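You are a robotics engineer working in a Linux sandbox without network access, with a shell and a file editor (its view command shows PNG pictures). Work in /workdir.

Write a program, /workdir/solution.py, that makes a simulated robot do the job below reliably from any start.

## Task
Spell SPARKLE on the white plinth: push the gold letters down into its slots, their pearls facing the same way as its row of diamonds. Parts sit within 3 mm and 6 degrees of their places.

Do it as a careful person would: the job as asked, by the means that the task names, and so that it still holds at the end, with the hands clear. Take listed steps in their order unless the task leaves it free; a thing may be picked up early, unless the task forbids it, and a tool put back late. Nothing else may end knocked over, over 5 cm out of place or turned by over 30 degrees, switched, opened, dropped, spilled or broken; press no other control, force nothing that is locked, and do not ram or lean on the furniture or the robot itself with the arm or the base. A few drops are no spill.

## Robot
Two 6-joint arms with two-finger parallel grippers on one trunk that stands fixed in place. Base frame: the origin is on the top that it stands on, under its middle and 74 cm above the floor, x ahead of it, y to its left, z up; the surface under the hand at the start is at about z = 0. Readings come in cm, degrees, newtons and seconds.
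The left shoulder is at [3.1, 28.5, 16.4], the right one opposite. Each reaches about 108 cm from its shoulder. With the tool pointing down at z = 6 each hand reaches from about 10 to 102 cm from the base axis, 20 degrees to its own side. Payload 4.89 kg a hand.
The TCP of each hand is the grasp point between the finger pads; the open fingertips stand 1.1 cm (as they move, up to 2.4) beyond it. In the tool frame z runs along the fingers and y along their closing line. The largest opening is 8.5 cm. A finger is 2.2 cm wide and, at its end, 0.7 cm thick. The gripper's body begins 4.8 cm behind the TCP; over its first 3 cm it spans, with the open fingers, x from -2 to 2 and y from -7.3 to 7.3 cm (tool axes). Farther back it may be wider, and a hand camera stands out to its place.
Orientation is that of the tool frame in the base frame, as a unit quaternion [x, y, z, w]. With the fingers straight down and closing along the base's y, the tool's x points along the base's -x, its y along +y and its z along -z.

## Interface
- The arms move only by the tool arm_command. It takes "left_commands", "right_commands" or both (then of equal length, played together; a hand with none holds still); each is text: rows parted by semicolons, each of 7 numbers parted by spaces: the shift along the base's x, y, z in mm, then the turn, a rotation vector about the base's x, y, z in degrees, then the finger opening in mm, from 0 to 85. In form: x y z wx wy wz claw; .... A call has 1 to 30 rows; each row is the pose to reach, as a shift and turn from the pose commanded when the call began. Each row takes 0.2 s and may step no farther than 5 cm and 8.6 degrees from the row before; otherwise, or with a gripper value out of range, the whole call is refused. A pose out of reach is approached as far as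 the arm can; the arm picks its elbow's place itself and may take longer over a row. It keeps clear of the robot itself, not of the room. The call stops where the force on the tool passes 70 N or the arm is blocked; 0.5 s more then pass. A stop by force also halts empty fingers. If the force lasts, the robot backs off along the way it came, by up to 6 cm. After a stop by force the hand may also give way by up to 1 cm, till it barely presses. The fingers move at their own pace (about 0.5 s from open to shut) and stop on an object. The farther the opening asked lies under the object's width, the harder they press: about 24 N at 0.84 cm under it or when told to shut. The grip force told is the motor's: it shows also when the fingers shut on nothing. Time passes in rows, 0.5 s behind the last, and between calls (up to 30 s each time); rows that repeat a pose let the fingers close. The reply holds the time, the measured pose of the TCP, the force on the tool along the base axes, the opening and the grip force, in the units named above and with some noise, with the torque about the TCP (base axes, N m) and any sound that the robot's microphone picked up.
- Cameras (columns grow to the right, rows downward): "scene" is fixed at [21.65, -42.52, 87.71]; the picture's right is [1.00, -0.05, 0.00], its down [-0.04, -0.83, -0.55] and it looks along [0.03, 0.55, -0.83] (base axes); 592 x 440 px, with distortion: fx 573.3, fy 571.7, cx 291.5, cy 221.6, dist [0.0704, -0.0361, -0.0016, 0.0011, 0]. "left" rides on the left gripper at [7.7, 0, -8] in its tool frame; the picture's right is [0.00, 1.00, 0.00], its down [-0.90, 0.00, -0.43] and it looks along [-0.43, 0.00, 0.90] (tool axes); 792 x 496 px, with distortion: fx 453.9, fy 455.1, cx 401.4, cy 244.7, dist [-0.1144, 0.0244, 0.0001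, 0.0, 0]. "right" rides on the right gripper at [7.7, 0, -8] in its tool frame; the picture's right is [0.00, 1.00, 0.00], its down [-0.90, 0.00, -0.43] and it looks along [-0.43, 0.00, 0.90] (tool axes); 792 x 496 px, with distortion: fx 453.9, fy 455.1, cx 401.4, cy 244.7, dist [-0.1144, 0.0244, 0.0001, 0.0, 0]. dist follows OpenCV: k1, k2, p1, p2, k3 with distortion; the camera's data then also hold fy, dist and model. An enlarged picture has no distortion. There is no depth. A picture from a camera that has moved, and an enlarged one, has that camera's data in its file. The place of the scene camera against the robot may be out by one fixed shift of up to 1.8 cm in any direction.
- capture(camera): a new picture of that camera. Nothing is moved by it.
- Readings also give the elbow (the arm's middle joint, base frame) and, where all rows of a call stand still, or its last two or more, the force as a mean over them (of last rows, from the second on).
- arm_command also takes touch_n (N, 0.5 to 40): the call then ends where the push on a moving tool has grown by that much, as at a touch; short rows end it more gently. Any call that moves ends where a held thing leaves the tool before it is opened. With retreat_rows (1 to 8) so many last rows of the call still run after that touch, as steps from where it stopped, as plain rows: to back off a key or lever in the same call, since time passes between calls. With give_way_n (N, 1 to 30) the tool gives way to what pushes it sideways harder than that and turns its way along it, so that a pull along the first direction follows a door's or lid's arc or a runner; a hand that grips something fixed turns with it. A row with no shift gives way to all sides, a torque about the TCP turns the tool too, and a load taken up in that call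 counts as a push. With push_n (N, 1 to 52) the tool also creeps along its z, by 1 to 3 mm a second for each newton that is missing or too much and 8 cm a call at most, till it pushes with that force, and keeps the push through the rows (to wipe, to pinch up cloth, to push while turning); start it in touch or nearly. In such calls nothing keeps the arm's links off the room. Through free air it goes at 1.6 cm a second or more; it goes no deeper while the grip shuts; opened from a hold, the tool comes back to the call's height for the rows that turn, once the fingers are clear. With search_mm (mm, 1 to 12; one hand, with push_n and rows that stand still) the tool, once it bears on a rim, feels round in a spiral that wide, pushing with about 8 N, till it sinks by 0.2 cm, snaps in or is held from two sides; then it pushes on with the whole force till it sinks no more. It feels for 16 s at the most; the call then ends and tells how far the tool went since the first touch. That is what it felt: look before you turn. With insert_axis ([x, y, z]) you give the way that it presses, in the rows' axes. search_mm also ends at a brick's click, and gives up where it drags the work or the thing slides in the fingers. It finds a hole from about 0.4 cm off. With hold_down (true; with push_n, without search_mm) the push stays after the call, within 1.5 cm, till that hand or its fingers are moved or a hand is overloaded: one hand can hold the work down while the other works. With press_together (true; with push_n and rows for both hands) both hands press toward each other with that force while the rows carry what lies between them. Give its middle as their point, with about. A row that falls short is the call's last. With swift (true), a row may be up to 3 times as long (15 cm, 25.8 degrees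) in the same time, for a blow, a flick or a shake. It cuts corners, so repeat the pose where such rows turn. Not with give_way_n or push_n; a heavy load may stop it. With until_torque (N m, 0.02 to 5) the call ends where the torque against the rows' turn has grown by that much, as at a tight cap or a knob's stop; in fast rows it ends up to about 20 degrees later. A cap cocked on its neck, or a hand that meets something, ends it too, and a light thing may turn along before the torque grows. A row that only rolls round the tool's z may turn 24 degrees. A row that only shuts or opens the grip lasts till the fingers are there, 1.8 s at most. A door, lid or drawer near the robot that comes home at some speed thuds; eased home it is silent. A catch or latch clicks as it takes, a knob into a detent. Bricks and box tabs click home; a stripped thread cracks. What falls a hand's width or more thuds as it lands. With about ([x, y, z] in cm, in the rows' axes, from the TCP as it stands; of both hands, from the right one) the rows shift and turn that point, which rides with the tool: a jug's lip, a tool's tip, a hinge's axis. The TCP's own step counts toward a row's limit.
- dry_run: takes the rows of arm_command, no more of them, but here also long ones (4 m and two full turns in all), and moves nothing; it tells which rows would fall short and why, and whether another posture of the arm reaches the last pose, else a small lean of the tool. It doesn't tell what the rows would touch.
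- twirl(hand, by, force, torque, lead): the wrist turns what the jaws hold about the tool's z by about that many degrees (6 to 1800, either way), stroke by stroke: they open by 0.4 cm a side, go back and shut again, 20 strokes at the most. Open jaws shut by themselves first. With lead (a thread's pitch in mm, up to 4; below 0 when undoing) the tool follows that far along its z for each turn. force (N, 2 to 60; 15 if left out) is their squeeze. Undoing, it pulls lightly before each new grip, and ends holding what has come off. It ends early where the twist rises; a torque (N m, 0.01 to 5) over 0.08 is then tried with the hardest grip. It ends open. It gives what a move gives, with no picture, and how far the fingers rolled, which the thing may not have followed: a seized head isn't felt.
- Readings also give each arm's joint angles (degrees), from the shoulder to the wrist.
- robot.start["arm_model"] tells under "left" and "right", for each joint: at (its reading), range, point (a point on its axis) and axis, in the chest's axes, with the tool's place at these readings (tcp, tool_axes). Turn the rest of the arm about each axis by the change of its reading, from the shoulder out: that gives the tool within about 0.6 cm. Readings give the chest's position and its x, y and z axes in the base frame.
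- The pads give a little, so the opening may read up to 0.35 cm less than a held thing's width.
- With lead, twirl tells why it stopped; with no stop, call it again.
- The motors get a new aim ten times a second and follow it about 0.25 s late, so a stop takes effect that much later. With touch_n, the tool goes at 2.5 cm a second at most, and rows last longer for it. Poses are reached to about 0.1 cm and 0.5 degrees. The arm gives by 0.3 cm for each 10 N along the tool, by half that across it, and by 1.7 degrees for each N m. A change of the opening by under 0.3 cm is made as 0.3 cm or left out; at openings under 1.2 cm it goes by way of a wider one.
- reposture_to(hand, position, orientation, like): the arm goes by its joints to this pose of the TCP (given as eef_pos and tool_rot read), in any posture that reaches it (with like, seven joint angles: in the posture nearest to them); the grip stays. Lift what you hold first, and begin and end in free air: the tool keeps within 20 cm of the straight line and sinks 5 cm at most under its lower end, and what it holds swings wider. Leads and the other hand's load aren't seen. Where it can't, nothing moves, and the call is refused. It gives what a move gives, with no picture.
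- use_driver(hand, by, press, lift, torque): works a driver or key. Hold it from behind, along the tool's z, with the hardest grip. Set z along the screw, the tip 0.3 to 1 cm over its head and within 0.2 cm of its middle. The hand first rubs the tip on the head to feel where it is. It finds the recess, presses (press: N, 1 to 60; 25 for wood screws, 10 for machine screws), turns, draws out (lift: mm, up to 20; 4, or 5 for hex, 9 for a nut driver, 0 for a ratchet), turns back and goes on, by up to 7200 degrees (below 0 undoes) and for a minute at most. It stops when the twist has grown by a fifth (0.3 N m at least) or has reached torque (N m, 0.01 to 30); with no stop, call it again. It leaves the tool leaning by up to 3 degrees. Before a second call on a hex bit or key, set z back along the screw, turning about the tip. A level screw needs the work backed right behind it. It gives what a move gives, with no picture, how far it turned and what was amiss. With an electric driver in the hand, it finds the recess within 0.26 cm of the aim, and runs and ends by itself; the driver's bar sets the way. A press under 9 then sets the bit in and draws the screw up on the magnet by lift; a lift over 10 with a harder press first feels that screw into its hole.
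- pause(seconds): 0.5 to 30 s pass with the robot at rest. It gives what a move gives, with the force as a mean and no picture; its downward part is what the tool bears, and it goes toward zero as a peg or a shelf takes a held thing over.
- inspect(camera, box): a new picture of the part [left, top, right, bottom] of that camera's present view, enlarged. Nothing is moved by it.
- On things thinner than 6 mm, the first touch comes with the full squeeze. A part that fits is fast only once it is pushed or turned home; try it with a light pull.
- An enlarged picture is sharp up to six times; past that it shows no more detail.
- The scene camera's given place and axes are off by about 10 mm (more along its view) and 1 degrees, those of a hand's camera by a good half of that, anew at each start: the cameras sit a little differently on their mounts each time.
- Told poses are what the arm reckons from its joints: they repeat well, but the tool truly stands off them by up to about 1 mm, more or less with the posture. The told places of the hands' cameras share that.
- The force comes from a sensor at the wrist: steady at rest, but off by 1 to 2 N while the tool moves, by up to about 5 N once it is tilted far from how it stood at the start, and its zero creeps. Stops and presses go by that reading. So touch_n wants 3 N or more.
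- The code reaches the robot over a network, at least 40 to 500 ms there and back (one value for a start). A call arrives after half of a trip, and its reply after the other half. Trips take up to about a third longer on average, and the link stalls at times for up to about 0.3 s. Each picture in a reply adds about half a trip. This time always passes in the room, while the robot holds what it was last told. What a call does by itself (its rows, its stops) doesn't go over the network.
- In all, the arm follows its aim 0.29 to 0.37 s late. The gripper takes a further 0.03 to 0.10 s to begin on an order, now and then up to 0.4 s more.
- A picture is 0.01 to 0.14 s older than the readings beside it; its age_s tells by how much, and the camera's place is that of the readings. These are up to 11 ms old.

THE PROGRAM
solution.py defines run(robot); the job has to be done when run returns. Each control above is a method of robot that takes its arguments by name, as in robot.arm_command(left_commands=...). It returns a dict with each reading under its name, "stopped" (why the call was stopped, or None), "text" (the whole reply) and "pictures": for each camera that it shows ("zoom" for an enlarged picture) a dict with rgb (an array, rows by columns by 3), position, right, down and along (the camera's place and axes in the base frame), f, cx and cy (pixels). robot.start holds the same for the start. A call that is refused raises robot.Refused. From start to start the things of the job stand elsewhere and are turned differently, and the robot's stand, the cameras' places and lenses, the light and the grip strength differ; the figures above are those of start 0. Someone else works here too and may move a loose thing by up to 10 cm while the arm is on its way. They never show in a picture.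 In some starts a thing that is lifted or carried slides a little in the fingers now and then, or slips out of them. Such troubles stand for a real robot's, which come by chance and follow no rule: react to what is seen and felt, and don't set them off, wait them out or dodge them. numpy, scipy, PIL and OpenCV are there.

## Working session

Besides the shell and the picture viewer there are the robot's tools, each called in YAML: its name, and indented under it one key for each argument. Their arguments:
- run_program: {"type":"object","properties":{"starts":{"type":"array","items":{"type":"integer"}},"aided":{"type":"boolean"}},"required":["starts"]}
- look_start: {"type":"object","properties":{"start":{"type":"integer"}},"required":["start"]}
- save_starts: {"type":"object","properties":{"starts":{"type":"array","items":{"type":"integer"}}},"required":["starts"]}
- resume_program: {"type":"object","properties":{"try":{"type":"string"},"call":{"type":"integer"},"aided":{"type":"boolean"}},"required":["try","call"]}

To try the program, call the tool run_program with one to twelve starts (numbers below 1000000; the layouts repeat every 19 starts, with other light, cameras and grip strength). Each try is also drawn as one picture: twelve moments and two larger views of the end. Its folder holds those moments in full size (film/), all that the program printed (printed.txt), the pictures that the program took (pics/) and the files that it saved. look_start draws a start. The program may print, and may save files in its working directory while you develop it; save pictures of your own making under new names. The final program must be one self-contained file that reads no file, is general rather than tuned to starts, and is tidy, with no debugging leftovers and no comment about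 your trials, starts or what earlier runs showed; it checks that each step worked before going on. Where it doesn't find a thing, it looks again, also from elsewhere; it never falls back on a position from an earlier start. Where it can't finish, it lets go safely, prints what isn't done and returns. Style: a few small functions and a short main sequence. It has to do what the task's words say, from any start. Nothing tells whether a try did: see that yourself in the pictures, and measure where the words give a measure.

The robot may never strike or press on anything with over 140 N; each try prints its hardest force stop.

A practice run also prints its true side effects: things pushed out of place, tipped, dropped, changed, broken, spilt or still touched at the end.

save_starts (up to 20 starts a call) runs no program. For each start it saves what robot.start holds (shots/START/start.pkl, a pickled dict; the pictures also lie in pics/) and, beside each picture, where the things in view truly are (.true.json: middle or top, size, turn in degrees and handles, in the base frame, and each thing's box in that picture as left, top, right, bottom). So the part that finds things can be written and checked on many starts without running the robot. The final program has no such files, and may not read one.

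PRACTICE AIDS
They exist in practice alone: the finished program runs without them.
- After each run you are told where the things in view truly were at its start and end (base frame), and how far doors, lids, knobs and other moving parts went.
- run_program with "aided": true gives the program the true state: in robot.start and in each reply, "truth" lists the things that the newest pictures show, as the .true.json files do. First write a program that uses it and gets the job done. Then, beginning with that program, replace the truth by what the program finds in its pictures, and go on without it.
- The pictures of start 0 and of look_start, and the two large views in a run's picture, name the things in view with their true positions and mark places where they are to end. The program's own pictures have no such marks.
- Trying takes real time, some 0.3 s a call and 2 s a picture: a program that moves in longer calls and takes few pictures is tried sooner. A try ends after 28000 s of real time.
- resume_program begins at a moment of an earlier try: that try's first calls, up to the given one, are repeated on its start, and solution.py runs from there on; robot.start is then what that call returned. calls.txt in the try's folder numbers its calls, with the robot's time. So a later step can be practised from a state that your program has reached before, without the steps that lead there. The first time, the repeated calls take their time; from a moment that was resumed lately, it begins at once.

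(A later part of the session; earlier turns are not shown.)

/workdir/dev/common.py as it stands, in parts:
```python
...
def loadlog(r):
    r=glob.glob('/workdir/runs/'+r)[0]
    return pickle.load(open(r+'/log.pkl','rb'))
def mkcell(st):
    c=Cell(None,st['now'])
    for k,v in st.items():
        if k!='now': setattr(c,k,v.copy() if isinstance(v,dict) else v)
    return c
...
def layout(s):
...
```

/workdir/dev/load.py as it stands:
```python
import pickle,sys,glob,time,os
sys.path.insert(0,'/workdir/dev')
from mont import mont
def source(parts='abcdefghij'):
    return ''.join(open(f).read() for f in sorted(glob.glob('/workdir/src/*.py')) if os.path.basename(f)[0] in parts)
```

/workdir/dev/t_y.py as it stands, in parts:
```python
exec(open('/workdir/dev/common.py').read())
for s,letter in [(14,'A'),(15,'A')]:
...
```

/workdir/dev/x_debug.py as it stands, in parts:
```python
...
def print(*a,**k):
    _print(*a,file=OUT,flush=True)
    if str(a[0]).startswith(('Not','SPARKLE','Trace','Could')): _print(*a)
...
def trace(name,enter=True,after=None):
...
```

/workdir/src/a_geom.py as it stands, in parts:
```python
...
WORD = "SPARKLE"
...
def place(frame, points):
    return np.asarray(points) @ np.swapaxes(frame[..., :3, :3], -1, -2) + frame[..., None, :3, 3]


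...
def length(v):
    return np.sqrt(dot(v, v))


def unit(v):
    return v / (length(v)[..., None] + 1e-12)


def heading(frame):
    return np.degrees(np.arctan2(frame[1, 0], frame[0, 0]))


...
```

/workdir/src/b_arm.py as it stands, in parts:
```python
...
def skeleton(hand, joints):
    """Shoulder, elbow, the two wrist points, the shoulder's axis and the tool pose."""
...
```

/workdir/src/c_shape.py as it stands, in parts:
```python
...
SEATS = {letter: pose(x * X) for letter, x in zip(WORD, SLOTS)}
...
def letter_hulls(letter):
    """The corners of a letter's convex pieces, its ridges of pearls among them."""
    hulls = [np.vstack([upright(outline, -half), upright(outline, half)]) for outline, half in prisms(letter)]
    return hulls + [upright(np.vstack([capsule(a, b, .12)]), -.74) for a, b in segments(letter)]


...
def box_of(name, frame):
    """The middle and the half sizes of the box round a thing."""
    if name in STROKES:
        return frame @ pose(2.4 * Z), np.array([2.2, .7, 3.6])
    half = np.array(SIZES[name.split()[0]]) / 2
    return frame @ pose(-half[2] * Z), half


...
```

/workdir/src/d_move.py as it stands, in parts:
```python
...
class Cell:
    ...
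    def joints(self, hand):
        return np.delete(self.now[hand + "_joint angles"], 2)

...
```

View /workdir/runs/015_start17/film.png

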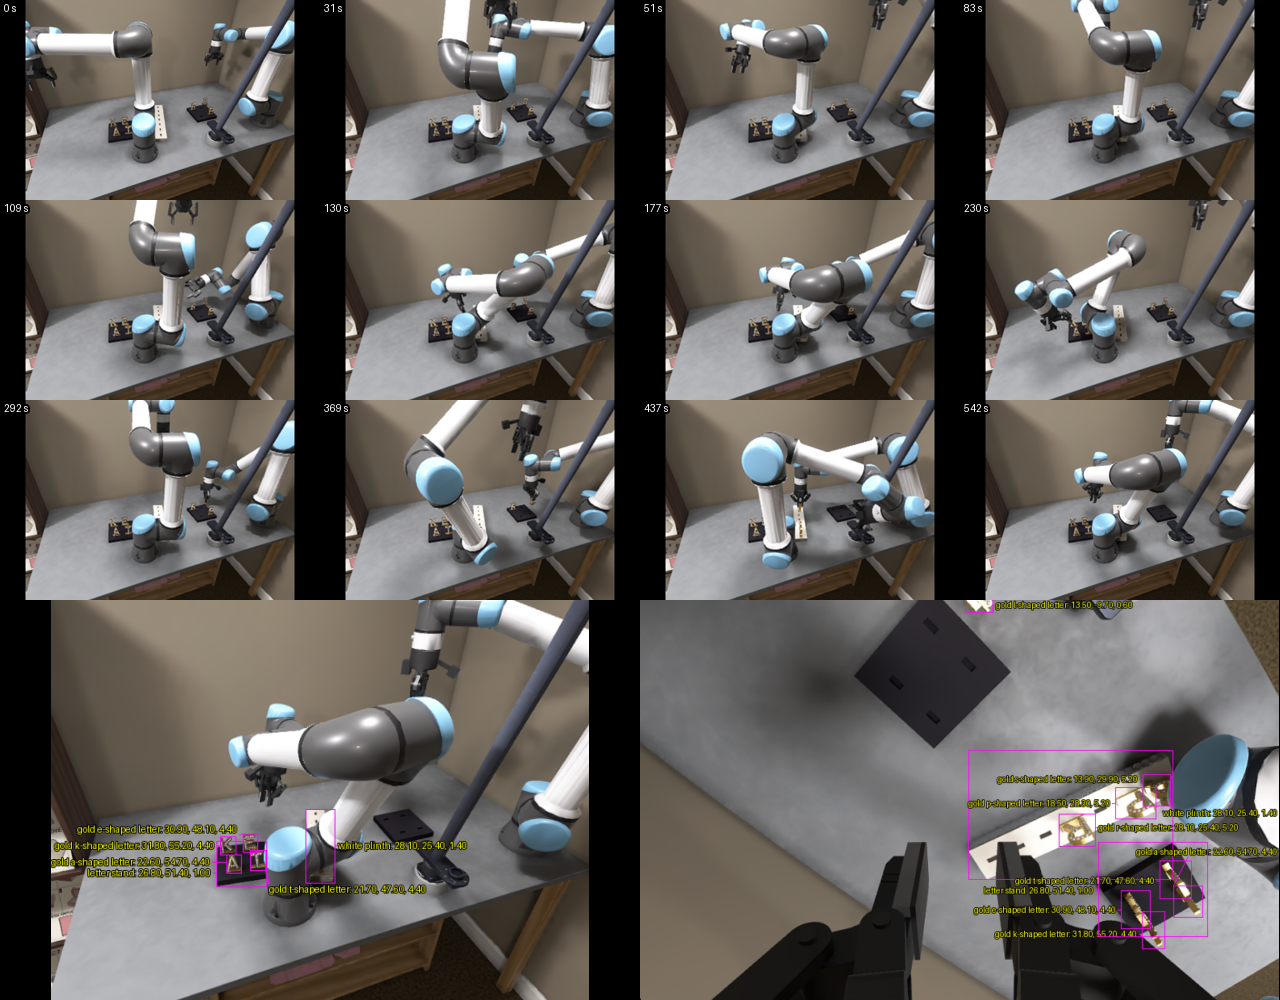

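```bash
cd /workdir/dev; cat > t_x.py <<'EOF'
exec(open('/workdir/dev/common.py').read())
for r in ['015_start9','015_start15','015_start17']:
    L=loadlog(r); t=open(f'/workdir/runs/{r}/trace.txt').read().split('\n'); calls=[int(l.split()[0]) for l in t if 'was blocked' in l]
    print(r,[l[l.index('STOP'):][:90] for l in t if 'was blocked' in l][:1])
    for c in calls:
        e=next((e for e in L if e[0]=='state' and e[1]>=c),None)
        if not e: continue
        cell=mkcell(e[3]); j=cell.joints('left'); sh,el,wr,ce,aside,tool=skeleton('left',j); up=unit(el-sh); side=np.cross(aside,up)
        best=[]
        for n in WORD+'T':
            if n in cell.things:
                pts=place(cell.things[n],np.vstack(letter_hulls(n))); loc=(pts-sh)@np.array([-aside,up,side]).T
                d=length(loc[:,1:])+np.maximum(loc[:,0]-20,0); k=d.argmin(); best.append((d[k].round(1),n,loc[k].round(1),pts[k].round(1)))
        print(c,j,*min(best,key=lambda b:b[0]))
EOF
python3 t_x.py; ls /workdir/runs/015_start17/film
```

```text
015_start9 ['STOP stopped in row 20 (left hand): the arm was blocked (upper arm on something outside); ']
149 [ -31.4  -30.6  141.3  103.5  102.  -149.5] 8.7 S [14.4 -8.7 -0.3] [17.  31.8  8.8]
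150 [ -31.6  -30.8  141.5  103.7  101.9 -148.2] 8.7 S [14.4 -8.6 -0.4] [17.  31.8  8.8]
151 [ -31.8  -30.9  141.5  103.7  101.8 -146.5] 8.6 S [14.5 -8.6 -0.5] [17.  31.8  8.8]
152 [ -32.4  -31.   141.6  103.9  101.5 -146.2] 8.6 S [14.5 -8.5 -0.6] [17.  31.8  8.8]
153 [ -32.4  -30.9  141.6  103.9  101.5 -144.6] 8.6 S [14.5 -8.5 -0.6] [17.  31.8  8.8]
154 [ -33.   -31.1  141.7  103.8  101.2 -143.3] 8.5 S [14.5 -8.5 -0.8] [17.  31.8  8.8]
155 [ -35.1  -31.9  142.1  104.1  100.4 -143.9] 8.3 S [14.7 -8.2 -1.3] [17.  31.8  8.8]
156 [ -35.7  -31.9  142.2  104.3  100.2 -144.1] 8.2 S [14.7 -8.1 -1.5] [17.  31.8  8.8]
157 [ -36.3  -32.   142.2  104.1  100.1 -144.2] 8.2 S [14.7 -8.  -1.6] [17.  31.8  8.8]
158 [ -37.   -32.4  142.3  104.2   99.7 -144.3] 8.1 S [14.8 -7.9 -1.8] [17.  31.8  8.8]
159 [ -37.9  -32.7  142.4  104.3   99.3 -144.8] 8.0 S [14.8 -7.8 -2.1] [17.  31.8  8.8]
160 [ -39.   -32.8  142.5  104.3   98.9 -145.2] 7.9 S [14.9 -7.6 -2.3] [17.  31.8  8.8]
161 [ -41.1  -35.9  141.9  102.4   98.2 -130. ] 7.8 S [14.9 -7.1 -3.2] [17.  31.8  8.8]
162 [ -43.7  -35.9  142.3  103.    97.2 -132.5] 7.7 S [15.  -6.7 -3.7] [17.  31.8  8.8]
246 [-34.2 -26.2 141.4 117.6  88.5  42.4] 8.5 S [14.5 -8.5  0. ] [17.3 32.1  8.8]
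267 [-33.  -36.  109.9  50.4  71.9   5.1] 8.7 S [14.4 -8.6 -1.2] [17.3 32.1  8.8]
284 [-34.2   2.8  83.6  55.1 102.1 -44.8] 8.5 S [14.5 -7.4  4.2] [17.3 32.1  8.8]
304 [-34.7 -31.5 110.6  85.7  84.3 140.8] 8.5 S [14.5 -8.4 -0.9] [17.3 32.1  8.8]
317 [-34.4 -30.6 109.5  85.3  84.6 135.6] 8.5 S [14.5 -8.5 -0.7] [17.3 32.1  8.8]
015_start15 ['STOP stopped in row 18 (left hand): the arm was blocked (upper arm on something outside); ']
253 [  4.4 -16.8 124.4  93.5 107.   56.1] 8.6 P [12.8 -8.4  1.5] [ 8.9 28.9  8.8]
254 [  4.2 -16.6 124.3  93.6 107.1  55.8] 8.5 P [12.8 -8.4  1.5] [ 8.9 28.9  8.8]
255 [  4.1 -16.6 124.3  93.7 107.1  55.5] 8.5 P [12.8 -8.4  1.4] [ 8.9 28.9  8.8]
256 [  4.  -16.5 124.3  93.8 107.2  55.3] 8.5 P [12.8 -8.4  1.4] [ 8.9 28.9  8.8]
257 [  3.9 -16.4 124.3  93.9 107.3  55.1] 8.5 P [12.8 -8.4  1.4] [ 8.9 28.9  8.8]
258 [  3.8 -16.3 124.4  94.  107.3  54.9] 8.5 P [12.8 -8.4  1.4] [ 8.9 28.9  8.8]
259 [  3.7 -16.2 124.4  94.2 107.3  54.7] 8.5 P [12.9 -8.4  1.4] [ 8.9 28.9  8.8]
260 [  3.5 -16.1 124.4  94.4 107.4  54.6] 8.5 P [12.9 -8.4  1.4] [ 8.9 28.9  8.8]
261 [  3.5 -16.1 124.4  94.5 107.4  54.5] 8.5 P [12.9 -8.4  1.4] [ 8.9 28.9  8.8]
262 [  3.4 -16.1 124.4  94.6 107.5  54.3] 8.5 P [12.9 -8.4  1.4] [ 8.9 28.9  8.8]
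263 [  3.3 -16.1 124.4  94.7 107.5  54.1] 8.5 P [12.9 -8.3  1.3] [ 8.9 28.9  8.8]
264 [  3.3 -16.1 124.4  94.7 107.5  54. ] 8.5 P [12.9 -8.3  1.3] [ 8.9 28.9  8.8]
015_start17 ['STOP stopped in row 23 (left hand): the arm was blocked (upper arm on something outside); ']
160 [-11.1 -27.9 139.3 116.  103.4 -69. ] 8.5 S [13.6 -8.4 -0.8] [11.8 29.3  8.6]
161 [-11.4 -28.  139.3 116.  103.3 -69.5] 8.4 S [13.6 -8.4 -0.9] [11.8 29.3  8.6]
162 [-11.6 -28.1 139.3 116.  103.2 -69.9] 8.4 S [13.6 -8.4 -1. ] [11.8 29.3  8.6]
163 [-11.6 -28.1 139.3 115.9 103.1 -70.2] 8.4 S [13.6 -8.4 -1. ] [11.8 29.3  8.6]
164 [-11.8 -28.1 139.2 115.8 103.1 -70.8] 8.4 S [13.6 -8.3 -1. ] [11.8 29.3  8.6]
165 [-11.9 -28.1 139.2 115.6 103.1 -71.1] 8.4 S [13.6 -8.3 -1. ] [11.8 29.3  8.6]
166 [-12.1 -28.  139.1 115.4 103.  -71.6] 8.4 S [13.7 -8.3 -1.1] [11.8 29.3  8.6]
167 [-12.2 -28.  139.  115.4 103.  -72.2] 8.4 S [13.7 -8.3 -1.1] [11.8 29.3  8.6]
168 [-12.3 -28.1 139.  115.3 102.8 -72.7] 8.4 S [13.7 -8.3 -1.1] [11.8 29.3  8.6]
169 [-12.5 -28.2 139.  115.3 102.6 -73.1] 8.3 S [13.7 -8.3 -1.2] [11.8 29.3  8.6]
170 [-12.7 -28.1 138.9 115.  102.5 -73.7] 8.3 S [13.7 -8.2 -1.2] [11.8 29.3  8.6]
171 [-12.9 -28.3 138.9 114.9 102.2 -74.3] 8.3 S [13.7 -8.2 -1.3] [11.8 29.3  8.6]
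172 [-13.  -28.3 138.9 114.9 102.2 -74.6] 8.3 S [13.7 -8.2 -1.3] [11.8 29.3  8.6]
173 [-13.1 -28.3 138.9 114.9 102.1 -74.9] 8.3 S [13.7 -8.2 -1.3] [11.8 29.3  8.6]
174 [-13.3 -28.4 138.9 114.9 102.  -75.3] 8.3 S [13.7 -8.2 -1.4] [11.8 29.3  8.6]
175 [-13.4 -28.3 138.9 114.9 102.  -75.8] 8.3 S [13.7 -8.2 -1.4] [11.8 29.3  8.6]
176 [-13.5 -28.4 139.  115.  102.  -76.3] 8.3 S [13.7 -8.1 -1.4] [11.8 29.3  8.6]
177 [-13.6 -28.4 138.9 114.9 102.  -76.7] 8.3 S [13.7 -8.1 -1.4] [11.8 29.3  8.6]
178 [-13.7 -28.3 138.8 114.8 101.9 -77.1] 8.3 S [13.7 -8.1 -1.5] [11.8 29.3  8.6]
179 [-13.9 -28.4 138.8 114.8 101.8 -77.5] 8.2 S [13.7 -8.1 -1.5] [11.8 29.3  8.6]
00_0s.png
01_31s.png
02_51s.png
03_83s.png
04_109s.png
05_130s.png
06_177s.png
07_230s.png
08_292s.png
09_369s.png
10_437s.png
11_542s.png
```

```bash
cd /workdir/dev; cat > t_x.py <<'EOF'
exec(open('/workdir/dev/common.py').read())
for s in range(19):
    th=layout(s); P=th['plinth']; out=[]
    for l in WORD:
        pts=place(P@SEATS[l],np.vstack(letter_hulls(l))); pans=np.arange(-120,121,2); c=np.c_[6-13.8*np.sin(np.radians(pans)),42-13.8*np.cos(np.radians(pans)),0*pans+16.4]
        d=cdist(c,pts).min(1); b=pans[d<9]
        if d.min()<10: out.append('%s %.1f %s from %s'%(l,d.min(),(int(b.min()),int(b.max())) if len(b) else '',box_of(l,th[l])[0][:3,3].round().tolist() if l in th else '?'))
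    print(s,P[:2,3].round(),round(heading(P)),out)
EOF
python3 t_x.py; python3 - <<'EOF'
import cv2
im=cv2.imread('/workdir/runs/015_start17/film/11_542s.png'); im2=cv2.imread('/workdir/runs/015_start17/film/09_369s.png'); print(im.shape)
import numpy as np
cv2.imwrite('/workdir/v/m.png',np.hstack([cv2.resize(i[240:420,160:380],None,fx=3.2,fy=3.2,interpolation=cv2.INTER_CUBIC) for i in (im,im2)]))
EOF
```

```text
0 [23. 15.] -168 []
1 [28. 15.] 31 []
2 [34. 22.] -23 ['S 9.4  from [34.0, -26.0, 1.0]']
3 [27. 12.] -140 []
4 [31. 18.] -158 []
5 [23. 22.] -171 []
6 [34. 19.] 132 []
7 [28. 18.] -110 []
8 [25. 15.] -137 []
9 [30. 24.] -33 ['S 7.7 (-68, -28) from [46.0, -9.0, 1.0]', 'P 8.8 (-58, -44) from [29.0, -22.0, 1.0]']
10 [27. 17.] 78 []
11 [26. 23.] 40 []
12 [27. 16.] -35 ['S 9.1  from [47.0, -18.0, 1.0]']
13 [29. 14.] 23 []
14 [26. 21.] -126 []
15 [20. 28.] -9 ['S 7.8 (-20, 24) from [32.0, -10.0, 4.0]', 'P 7.6 (-42, 6) from [22.0, 4.0, 1.0]', 'A 7.9 (-52, -20) from [18.0, 38.0, 1.0]', 'R 9.0  from [32.0, -3.0, 4.0]']
16 [35.  6.] 161 []
17 [28. 25.] -17 ['S 7.6 (-52, -10) from [36.0, -16.0, 4.0]', 'P 8.2 (-54, -26) from [22.0, -12.0, 4.0]']
18 [24. 17.] -84 ['S 9.2  from [47.0, -11.0, 1.0]']
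(400, 640, 3)
```

View /workdir/v/m.png

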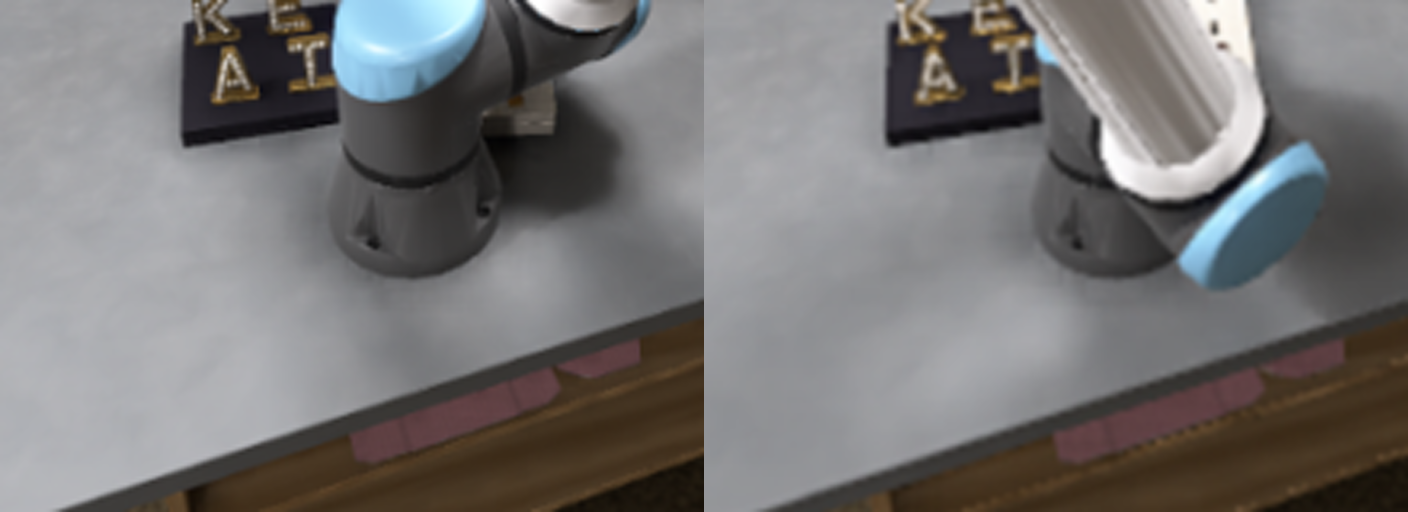

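```bash
cd /workdir; for r in 5 10 11 9 15 6; do echo; echo "=== $r"; grep -v "  fit \|plan " runs/015_start$r/trace.txt | grep -B7 -A1 "Setback: . slipped\|proper grip\|has shifted\|not where" | cut -c1-210; done
```

```text
=== 5
 134  465.7      closed 2.0 want 2.00
 137  470.5    > measure_hold left [1]
 137  470.5      held A at [35.81, 60.94, 10.78] yaw 62.7 tilt 88 | true [35.7, 61.1, 10.9] 63.0 90 grip P([0.08, 2.27, -1.33] r[71.8, 69.9, -68.9]) open 2.0
 137  470.5  > hand_over left
 137  470.5   = plan_handover (P([-0.0, -0.1, 4.31] r[180.0, 0.0, 0.0]) 1.20 P([40.87, 34.76, 17.39] r[41.4, 21.9, 6.3])) cpu 1.2
 141  483.6   > measure_hold left [2]
 141  483.6     held A at [41.84, 33.2, 18.95] yaw 23.6 tilt 50 | true [41.8, 33.4, 18.9] 13.0 51 grip P([0.67, 2.21, -1.4] r[79.0, 60.7, -75.9]) open 2.0
Setback: A has shifted in the left hand
 141  483.6  > hand_over left
 141  483.6   = plan_handover (P([-0.0, -0.1, 4.31] r[0.0, 180.0, 0.0]) 1.20 P([39.46, 24.63, 18.5] r[48.5, 10.9, 15.1])) cpu 1.3
 146  500.6   > measure_hold left [2]
 146  500.6     held A at [39.97, 23.01, 19.98] yaw 9.3 tilt 53 | true [40.0, 23.1, 20.0] 8.0 52 grip P([0.2, 2.05, -1.4] r[68.1, 65.2, -70.0]) open 2.0
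Setback: A has shifted in the left hand
 146  500.6  > hand_over left
--
 232  746.7   > sight_slot right (left)
 234  746.7    > measure_hold right [2]
 234  746.7      held K at [18.06, 21.56, 5.17] yaw -171.3 tilt 1 | true [18.1, 21.7, 5.2] -171.0 1 grip P([-0.21, -0.14, 3.75] r[-0.9, 179.8, -2.1]) open 1.2
 236  753.5  > fetch
 236  753.5   > pick L left P([0.0, 1.71, 0.94] r[69.3, 69.3, -69.3]) 4.40
 243  776.7      closed 4.4 want 4.40
 245  781.2     STOP stopped in row 6 (left hand): the held thing left the tool; the commanded pose is now the measured one [[0.3, 0.5, -0.7], [0.2, 0.8, -0.3]]
Setback: L slipped out of the left hand
 246  783.8  > survey

=== 10
 159  429.1      held A at [25.85, 11.98, 7.29] yaw 79.0 tilt 1 | true [25.8, 12.0, 7.3] 80.0 0 grip P([-0.05, -0.02, 5.5] r[0.7, -179.7, 0.8]) open 1.2
 161  436.5    STOP stopped in row 16 (left hand): the force on the tool changed by as much as was asked; the commanded pose now lies on the row's line, as far along as the tool got [[-0.5, -0.1, 1.8], [-2.0, 0
 161  436.5   > sight_slot left (right)
 163  436.5    > measure_hold left [2]
 163  436.5      held A at [25.88, 12.01, 5.21] yaw 79.5 tilt 1 | true [25.9, 12.0, 5.2] 79.0 1 grip P([-0.02, -0.05, 5.49] r[-0.9, -179.0, -0.0]) open 1.2
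 165  443.1  > fetch
 165  443.1   > pick R right P([0.0, 1.71, 0.34] r[69.3, 69.3, -69.3]) 4.40
Setback: the right hand did not get a proper grip on R
 175  470.0  > survey
--
 300  782.1   > sight_slot right (left)
 302  782.1    > measure_hold right [2]
 302  782.1      held L at [28.81, 26.66, 5.16] yaw 77.3 tilt 1 | true [28.9, 26.6, 5.2] 79.0 1 grip P([-1.63, -0.25, 4.57] r[-3.5, 177.7, 0.8]) open 1.2
 304  787.6  > fetch
 304  787.6   > pick E left P([0.0, 1.71, 0.34] r[69.3, 69.3, -69.3]) 4.40
 312  817.4      closed 4.4 want 4.40
 313  819.4     STOP stopped in row 5 (left hand): the held thing left the tool; the commanded pose is now the measured one [[-0.1, -0.2, 0.6], [-0.7, -0.3, 0.3]]
Setback: E slipped out of the left hand
 317  827.1  > survey

=== 11
 110  359.8   > sight_slot right ()
 111  359.8    > measure_hold right [1]
 111  359.8      held S at [13.88, 13.14, 5.36] yaw 39.3 tilt 1 | true [13.9, 13.2, 5.2] 40.0 1 grip P([0.25, -0.04, 4.83] r[0.4, -178.7, -0.2]) open 1.2
 113  364.8  > fetch
 113  364.8   > pick A left P([0.0, -1.95, -0.3] r[-42.9, -42.9, -82.4]) 4.40
 120  385.6      closed 4.4 want 4.40
 122  389.8     STOP stopped in row 6 (left hand): the held thing left the tool; the commanded pose is now the measured one [[0.7, 0.3, -0.4], [0.6, 0.9, 0.0]]
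Setback: A slipped out of the left hand
 123  392.2  > survey

=== 9
 245  645.2   > pick E left P([-0.0, -0.1, 5.01] r[180.0, 0.0, 0.0]) 1.20
 246  653.7     STOP stopped in row 19 (left hand): the arm was blocked (upper arm on something outside); the commanded pose is now the measured one [[-0.4, 0.1, -0.5], [2.4, 0.3, -0.6]]
Setback: the left arm stopped on its way
 246  653.7  > fetch
 246  653.7   > pick E left P([-0.08, -0.1, 4.93] r[-0.0, -165.0, -0.0]) 1.20
 252  670.1      closed 1.2 want 1.20
 254  674.3     STOP stopped in row 5 (left hand): the held thing left the tool; the commanded pose is now the measured one [[0.2, 0.5, -0.4], [2.4, 0.1, -0.7]]
Setback: E slipped out of the left hand
 255  676.7  > survey

=== 15
 149  463.3     stand 2 at [27.01, 51.72, 1.0] yaw 0.2 tilt 0
 149  463.3     R at [31.5, -3.0, 4.46] yaw -89.0 tilt 0 | true [31.6, -3.1, 4.4] -90.0 0
 149  463.3     S at [45.83, 14.44, 1.98] yaw 179.4 tilt 96 | true [45.9, 14.5, 2.0] -179.0 95
 149  463.3  > fetch
 149  463.3   > pick P left P([0.0, 1.71, 0.94] r[69.3, -69.3, 69.3]) 4.40
 155  485.5      closed 4.4 want 4.40
 157  489.6     STOP stopped in row 6 (left hand): the held thing left the tool; the commanded pose is now the measured one [[0.1, -0.4, 0.2], [0.2, 0.1, 0.8]]
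Setback: P slipped out of the left hand
 158  492.0  > survey

=== 6
 149  438.4      held A at [37.51, 15.21, 7.33] yaw 130.9 tilt 0 | true [37.6, 15.1, 7.3] 132.0 1 grip P([-0.03, -0.09, 4.25] r[-1.0, 165.5, -0.1]) open 1.2
 151  446.4    STOP stopped in row 16 (left hand): the force on the tool changed by as much as was asked; the commanded pose now lies on the row's line, as far along as the tool got [[0.1, 0.3, 1.1], [-0.5, -0.
 151  446.4   > sight_slot left (right)
 153  446.4    > measure_hold left [2]
 153  446.4      held A at [37.54, 15.12, 5.18] yaw 132.6 tilt 1 | true [37.7, 15.0, 5.2] 132.0 0 grip P([-0.08, -0.1, 4.25] r[0.6, 165.3, -1.1]) open 1.2
 155  453.1  > fetch
 155  453.1   > pick R right P([0.0, 1.71, 0.94] r[69.3, -69.3, 69.3]) 4.40
Setback: R is not where it was
 159  468.0  > survey
```

```bash
cd /workdir; wc -l src/*; cat src/a_geom.py src/b_arm.py src/c_shape.py
```

```text
   84 src/a_geom.py
  110 src/b_arm.py
  128 src/c_shape.py
  219 src/d_move.py
  175 src/e_view.py
  107 src/f_fit.py
  173 src/g_find.py
  192 src/h_letters.py
  178 src/i_grips.py
  227 src/j_do.py
 1593 total
"""Spell SPARKLE on the plinth.

The hand cameras find the plinth, the stands and the letters. Each letter is picked up, passed
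to the other hand if it needs a new grip, and lowered into its slot. Lengths are in cm, angles
in degrees and poses are 4 x 4 matrices. A letter's frame has x along its foot bar, y towards
its back and z up from the bar's underside; the plinth's frame is that of its middle letter.
"""
from collections import namedtuple
from contextlib import suppress
from dataclasses import dataclass, field
from functools import cache, cached_property
from itertools import product

import cv2
import numpy as np
from scipy import ndimage
from scipy.spatial.distance import cdist
from scipy.spatial.transform import Rotation

WORD = "SPARKLE"
HANDS = ("left", "right")
OTHER = {"left": "right", "right": "left"}
X, Y, Z = np.eye(3)


class Trouble(Exception):
    """A step did not work."""


class NoWay(Trouble):
    """A move was not made, for want of a free way."""


# ---------------------------------------------------------------- poses

def pose(position=(0, 0, 0), rotation=np.eye(3)):
    position, rotation = np.asarray(position, float), np.asarray(rotation, float)
    out = np.zeros(np.broadcast_shapes(position.shape[:-1], rotation.shape[:-2]) + (4, 4))
    out[..., :3, :3], out[..., :3, 3], out[..., 3, 3] = rotation, position, 1
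    return out


def turn(vector):
    return Rotation.from_rotvec(vector, degrees=True).as_matrix()


def turn_between(a, b):
    return Rotation.from_matrix(b[..., :3, :3] @ a[:3, :3].T).as_rotvec(degrees=True)


def nudge(step):
    """The pose of a shift and a rotation vector."""
    return pose(step[:3], turn(step[3:6]))


def place(frame, points):
    return np.asarray(points) @ np.swapaxes(frame[..., :3, :3], -1, -2) + frame[..., None, :3, 3]


def dot(a, b):
    return (a * b).sum(-1)


def length(v):
    return np.sqrt(dot(v, v))


def unit(v):
    return v / (length(v)[..., None] + 1e-12)


def heading(frame):
    return np.degrees(np.arctan2(frame[1, 0], frame[0, 0]))


def mismatch(a, b):
    """The distance and the angle between two poses."""
    return length(a[:3, 3] - b[:3, 3]), length(turn_between(a, b))


inverse = np.linalg.inv
ABOUT_FACE = np.diag([-1., -1, 1, 1])


# ---------------------------------------------------------------- the arms' shape and reach

SHOULDER = np.array([6, 42, 16.4])  # the left arm; the right one is its mirror image
UPPER_ARM, FOREARM, WRIST_ASIDE, WRIST_AHEAD, TOOL = 42.5, 39.2, 13.4, 10.0, 24.2
MIRROR = {"left": np.array([1, 1, 1]), "right": np.array([1, -1, 1])}
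JOINT_LOW = np.array([-120, -90, 14, -60, 18, -170])
JOINT_HIGH = np.array([120, 100, 160, 265, 162, 170])
JOINT_COST = np.array([1.5, 1, 1, .6, .6, .3]) / 100
HOME = {"left": np.array([-30., -8, 80, 72, 90, 0]), "right": np.array([-5., -8, 80, 72, 90, 0])}
PARKING = np.array([(pan, lift, bend, lift + bend, 90, 0) for pan in range(-75, 61, 15)
                    for lift, bend in ((-8, 80), (-25, 95), (-5, 50), (-25, 60))], float)
POST = np.array([[0, 0, 2, 6.0], [3, 0, 8, 5.0], [-4, 0, 8, 5.0]]
                + [[0, 0, z, 3.5] for z in range(12, 100, 5)])


def skeleton(hand, joints):
    """Shoulder, elbow, the two wrist points, the shoulder's axis and the tool pose."""
    pan, lift, bend, pitch, swing, roll = np.radians(joints).T[..., None]
    ahead, aside = X * np.cos(pan) - Y * np.sin(pan), X * np.sin(pan) + Y * np.cos(pan)

    def leaning(angle):
        return ahead * np.sin(angle) + Z * np.cos(angle)

    elbow = SHOULDER + UPPER_ARM * leaning(lift)
    wrist = elbow + FOREARM * leaning(lift + bend)
    link = leaning(lift + bend - pitch + np.pi / 2)
    centre = wrist - WRIST_ASIDE * aside + WRIST_AHEAD * link
    z = -leaning(lift + bend - pitch) * np.sin(swing) - aside * np.cos(swing)
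    x = np.cross(z, link) * np.sin(roll) - link * np.cos(roll)
    shoulder, elbow, wrist, centre, aside, x, z = (
        v * MIRROR[hand] for v in (SHOULDER + 0 * x, elbow, wrist, centre, aside, x, z))
    tool = pose(centre + TOOL * z, np.stack([x, np.cross(z, x), z], -1))
    return shoulder, elbow, wrist, centre, aside, tool


def joints_for(hand, tool):
    """The joint angles for tool poses, with NaN where a pose is out of reach."""
    x, z, tip = (tool[..., :3, k] * MIRROR[hand] for k in (0, 2, 3))
    centre = tip - TOOL * z - SHOULDER
    with np.errstate(invalid="ignore", divide="ignore"):
        radius = length(centre[..., :2])
        pan = -np.arctan2(centre[..., 1], centre[..., 0]) - np.arcsin(WRIST_ASIDE / radius)
        aside = X * np.sin(pan)[..., None] + Y * np.cos(pan)[..., None]
        ahead, link = np.cross(aside, Z), unit(np.cross(z, aside))
        wrist = centre - WRIST_AHEAD * link
        out, up = dot(wrist, ahead), wrist[..., 2]
        bend = np.arccos((out**2 + up**2 - UPPER_ARM**2 - FOREARM**2) / (2 * UPPER_ARM * FOREARM))
        lift = np.arctan2(out, up) - np.arctan2(FOREARM * np.sin(bend), UPPER_ARM + FOREARM * np.cos(bend))
        pitch = (lift + bend + np.arctan2(link[..., 2], dot(link, ahead)) + 1.3) % (2 * np.pi) - 1.3
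        roll = np.arctan2(dot(x, np.cross(z, link)), -dot(x, link))
        joints = np.degrees(np.stack([pan, lift, bend, pitch, np.arccos(-dot(z, aside)), roll], -1))
    allowed = ((joints > JOINT_LOW) & (joints < JOINT_HIGH)).all(-1) & (radius > WRIST_ASIDE + 2.5)
    return np.where(allowed[..., None], joints, np.nan)


def fingertip(opening):
    """How far the fingertips stand beyond the TCP."""
    return np.sqrt(5.715**2 - (opening / 2 - .5)**2) - 3.3


@cache
def hand_balls(opening):
    """Balls (x, y, z, radius) that fill the fingers and, the last five, the gripper's body and camera."""
    gap, tip = opening / 2, fingertip(opening)
    finger = [(x, gap + .35, tip - z, .37) for x in (-.75, 0, .75) for z in (.35, 1.05, 1.75, 2.5, 3.3)]
    finger += [(x, gap + .95, tip - z, .4) for x in (-.35, .35) for z in (1, 1.8, 2.6, 3.4)]
    finger += [(x, gap + y, tip - 4.8, 1) for x, y in ((-1, 1), (1, 1), (-.5, 2.4), (.5, 2.4))]
    finger += [(0, y, z, 1.4) for y, z in np.linspace((gap + 2.4, tip - 4.8), (6, -8.3), 4)[1:]]
    finger += [(0, 2, -7.2, 2.4)]
    body = [(0, 0, -12, 4.4), (0, 0, -16, 4.4), (-4.5, 0, -10, 2.8), (8, 0, -9.7, 2.6), (5.3, 0, -11, 1.5)]
    return np.vstack([finger, np.array(finger) * [1, -1, 1, 1], body])


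def hands_at(tools, openings):
    return moved_balls(tools, np.array([hand_balls(round(opening, 1)) for opening in openings]))


def moved_balls(frame, balls):
    centres = place(frame, balls[..., :3])
    return np.concatenate([centres, np.broadcast_to(balls[..., 3:], centres.shape[:-1] + (1,))], -1)


def arm_balls(hand, joints):
    """Balls that fill the arm's foot, its upper arm, its forearm and its wrist."""
    shoulder, elbow, wrist, centre, aside, tool = skeleton(hand, joints)
    along = tool[..., :3, 2]

    def chain(a, b, count, radius):
        centres = np.linspace(a, b, count, axis=-2)
        return np.concatenate([centres, np.full(centres.shape[:-1] + (1,), radius)], -1)

    foot = [chain(shoulder - 14 * Z, shoulder - 14 * Z, 1, 7.8), chain(shoulder - 8 * Z, shoulder + 2 * Z, 3, 6.4),
            chain(shoulder - 6 * aside, shoulder - 15 * aside, 3, 6.4)]
    upper = [chain(shoulder - 13.8 * aside + .12 * (elbow - shoulder), elbow - 13.8 * aside, 8, 5.6)]
    fore = [chain(elbow - 2 * aside, elbow - 15 * aside, 3, 6.2), chain(elbow - .7 * aside, wrist, 9, 4.4)]
    bent = wrist - WRIST_ASIDE * aside
    end = [chain(wrist + aside, bent, 4, 4.5), chain(1.15 * bent - .15 * centre, centre, 3, 4.5),
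           chain(centre - 2 * along, centre + 5 * along, 3, 4.5)]
    return [np.concatenate(part, -2) for part in (foot, upper, fore, end)]


def ball_gap(a, b):
    """The least gap between two sets of balls, for each of a's postures."""
    if b.ndim == 2:
        apart = cdist(a[..., :3].reshape(-1, 3), b[:, :3]).reshape(a.shape[:-1] + (-1,))
    else:
        apart = length(a[..., None, :3] - b[..., None, :, :3])
    return (apart - a[..., 3:] - b[..., None, :, 3]).min((-1, -2))


# ---------------------------------------------------------------- the shapes of the things

STROKE = .475  # half the width of a letter's strokes
BOWL = [(-1.4, 5.5), (.2, 5.5), (1.1, 5.1), (1.45, 4.25), (1.1, 3.37), (.2, 3), (-1.4, 3)]
STEM = [(-1.4, .55), (-1.4, 5.5)]
STROKES = {
    "S": [[(1.3, 4.7), (.75, 5.3), (0, 5.5), (-.75, 5.3), (-1.3, 4.6), (-1.1, 3.65), (0, 3.2), (1.1, 2.75),
           (1.3, 1.75), (.75, 1.1), (0, .9), (-.75, 1.1), (-1.3, 1.7)]],
    "P": [STEM, BOWL],
    "A": [[(-1.5, .55), (-.17, 5.5), (.17, 5.5), (1.5, .55)], [(-1, 2.25), (1, 2.25)]],
    "R": [STEM, BOWL, [(-.1, 3), (1.35, .55)]],
    "K": [STEM, [(1.3, 5.5), (-1.1, 3)], [(-.45, 3.6), (1.35, .55)]],
    "L": [STEM, [(-1.4, .92), (1.45, .92)]],
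    "E": [STEM, [(-1.4, 5.5), (1.45, 5.5)], [(-1.4, 3.2), (.9, 3.2)], [(-1.4, .92), (1.45, .92)]],
    "T": [[(0, .55), (0, 5.5)], [(-1.45, 5.5), (1.45, 5.5)]],
}
LETTER_BALLS = np.array([(x, 0, z, .9) for x in (-1.5, 0, 1.5) for z in np.linspace(-.5, 5.3, 5)])
SIZES = {"plinth": (36, 7, 2.8), "stand": (15.6, 16, 2)}  # their frames lie in the middle of the top
SLOTS = 5.0 * np.arange(-3, 4)
SLOT = (2.12, .92)
SEATS = {letter: pose(x * X) for letter, x in zip(WORD, SLOTS)}


def rectangle(left, right, low, high):
    return np.array([(left, low), (right, low), (right, high), (left, high)], float)


def capsule(a, b, radius):
    angles = np.arctan2(b[1] - a[1], b[0] - a[0]) + np.radians(np.linspace(-90, 90, 6))
    cap = radius * np.c_[np.cos(angles), np.sin(angles)]
    return np.vstack([b + cap, a - cap])


def segments(letter):
    return [np.array(pair) for line in STROKES[letter] for pair in zip(line, line[1:])]


def prisms(letter):
    """A letter as convex outlines in (x, z), each with half its thickness."""
    foot = [(rectangle(-2.2, 2.2, 0, .45), .7), (rectangle(-1, 1, -1.05, 0), .4), (rectangle(-.9, .9, -1.2, -1), .3)]
    return foot + [(capsule(a, b, STROKE), .5) for a, b in segments(letter)]


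def upright(flat, y=0.):
    return np.insert(flat, 1, y, axis=-1)


def spaced(a, b, step):
    count = max(round(length(b - a) / step), 1)
    return a + (np.arange(count)[:, None] + .5) / count * (b - a)


def border(outline, step):
    """Points along an anticlockwise outline, each with the outward normal there."""
    sides = zip(outline, np.roll(outline, -1, 0))
    return np.array([(p, unit(b - a)[::-1] * [1, -1]) for a, b in sides for p in spaced(a, b, step)])


@cache
def letter_edges(letter):
    """Points on a letter's edges, each with the normals of the two faces that meet there."""
    edges = []
    for outline, half in prisms(letter):
        for side in (-1, 1):
            edges += [(upright(p, side * half), upright(n), side * Y) for p, n in border(outline, .25)]
        normals = border(outline, 99)[:, 1]
        for p, n, m in zip(outline, normals, np.roll(normals, 1, 0)):
            edges += [(upright(p, y * half), upright(n), upright(m)) for y in (-.6, -.2, .2, .6)]
    return np.array(edges)


@cache
def letter_hulls(letter):
    """The corners of a letter's convex pieces, its ridges of pearls among them."""
    hulls = [np.vstack([upright(outline, -half), upright(outline, half)]) for outline, half in prisms(letter)]
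    return hulls + [upright(np.vstack([capsule(a, b, .12)]), -.74) for a, b in segments(letter)]


@cache
def letter_core(letter):
    """Points along the middle of a letter's strokes and of its bar."""
    return upright(np.vstack([spaced(a, b, .9) for a, b in segments(letter) + [np.array([(-2.3, .2), (2.3, .2)])]]))


@cache
def letter_map(letter):
    """The distance from a letter's outline, on a half-millimetre grid that begins at (-6, -5)."""
    outside = np.ones((300, 240), np.uint8)
    for outline, _ in prisms(letter):
        cv2.fillConvexPoly(outside, np.round(20 * (outline + [6, 5])).astype(np.int32), 0)
    return cv2.distanceTransform(outside, cv2.DIST_L2, cv2.DIST_MASK_PRECISE) / 20


def letter_gap(letter, points):
    """How far points, given in a letter's frame, are from it."""
    flat = points[..., ::2] + [6, 5]
    within = np.clip(flat, 0, [11.9, 14.9])
    column, row = np.moveaxis((20 * within + .5).astype(int), -1, 0)
    return np.hypot(letter_map(letter)[row, column] + length(flat - within), np.maximum(np.abs(points[..., 1]) - .7, 0))


@cache
def block_edges(kind):
    """Like letter_edges: the rim of a block's top, and the rims of the plinth's slots."""
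    long, wide, _ = np.array(SIZES[kind]) / 2
    rims = [border(rectangle(-long, long, -wide, wide), 1)]
    if kind == "plinth":
        rims += [border(rectangle(x - SLOT[0] / 2, x + SLOT[0] / 2, -SLOT[1] / 2, SLOT[1] / 2)[::-1], .3) for x in SLOTS]
    return np.array([((*p, 0), (*n, 0), Z) for p, n in np.vstack(rims)])


def box_of(name, frame):
    """The middle and the half sizes of the box round a thing."""
    if name in STROKES:
        return frame @ pose(2.4 * Z), np.array([2.2, .7, 3.6])
    half = np.array(SIZES[name.split()[0]]) / 2
    return frame @ pose(-half[2] * Z), half


def thing_gap(name, frame, balls):
    """The least gap between a thing and each set of balls."""
    if name in STROKES:
        return (letter_gap(name, place(inverse(frame), balls[..., :3])) - balls[..., 3]).min(-1)
    centre, half = box_of(name, frame)
    outside = np.abs(place(inverse(centre), balls[..., :3])) - half
    return (length(np.maximum(outside, 0)) - balls[..., 3]).min(-1)
```

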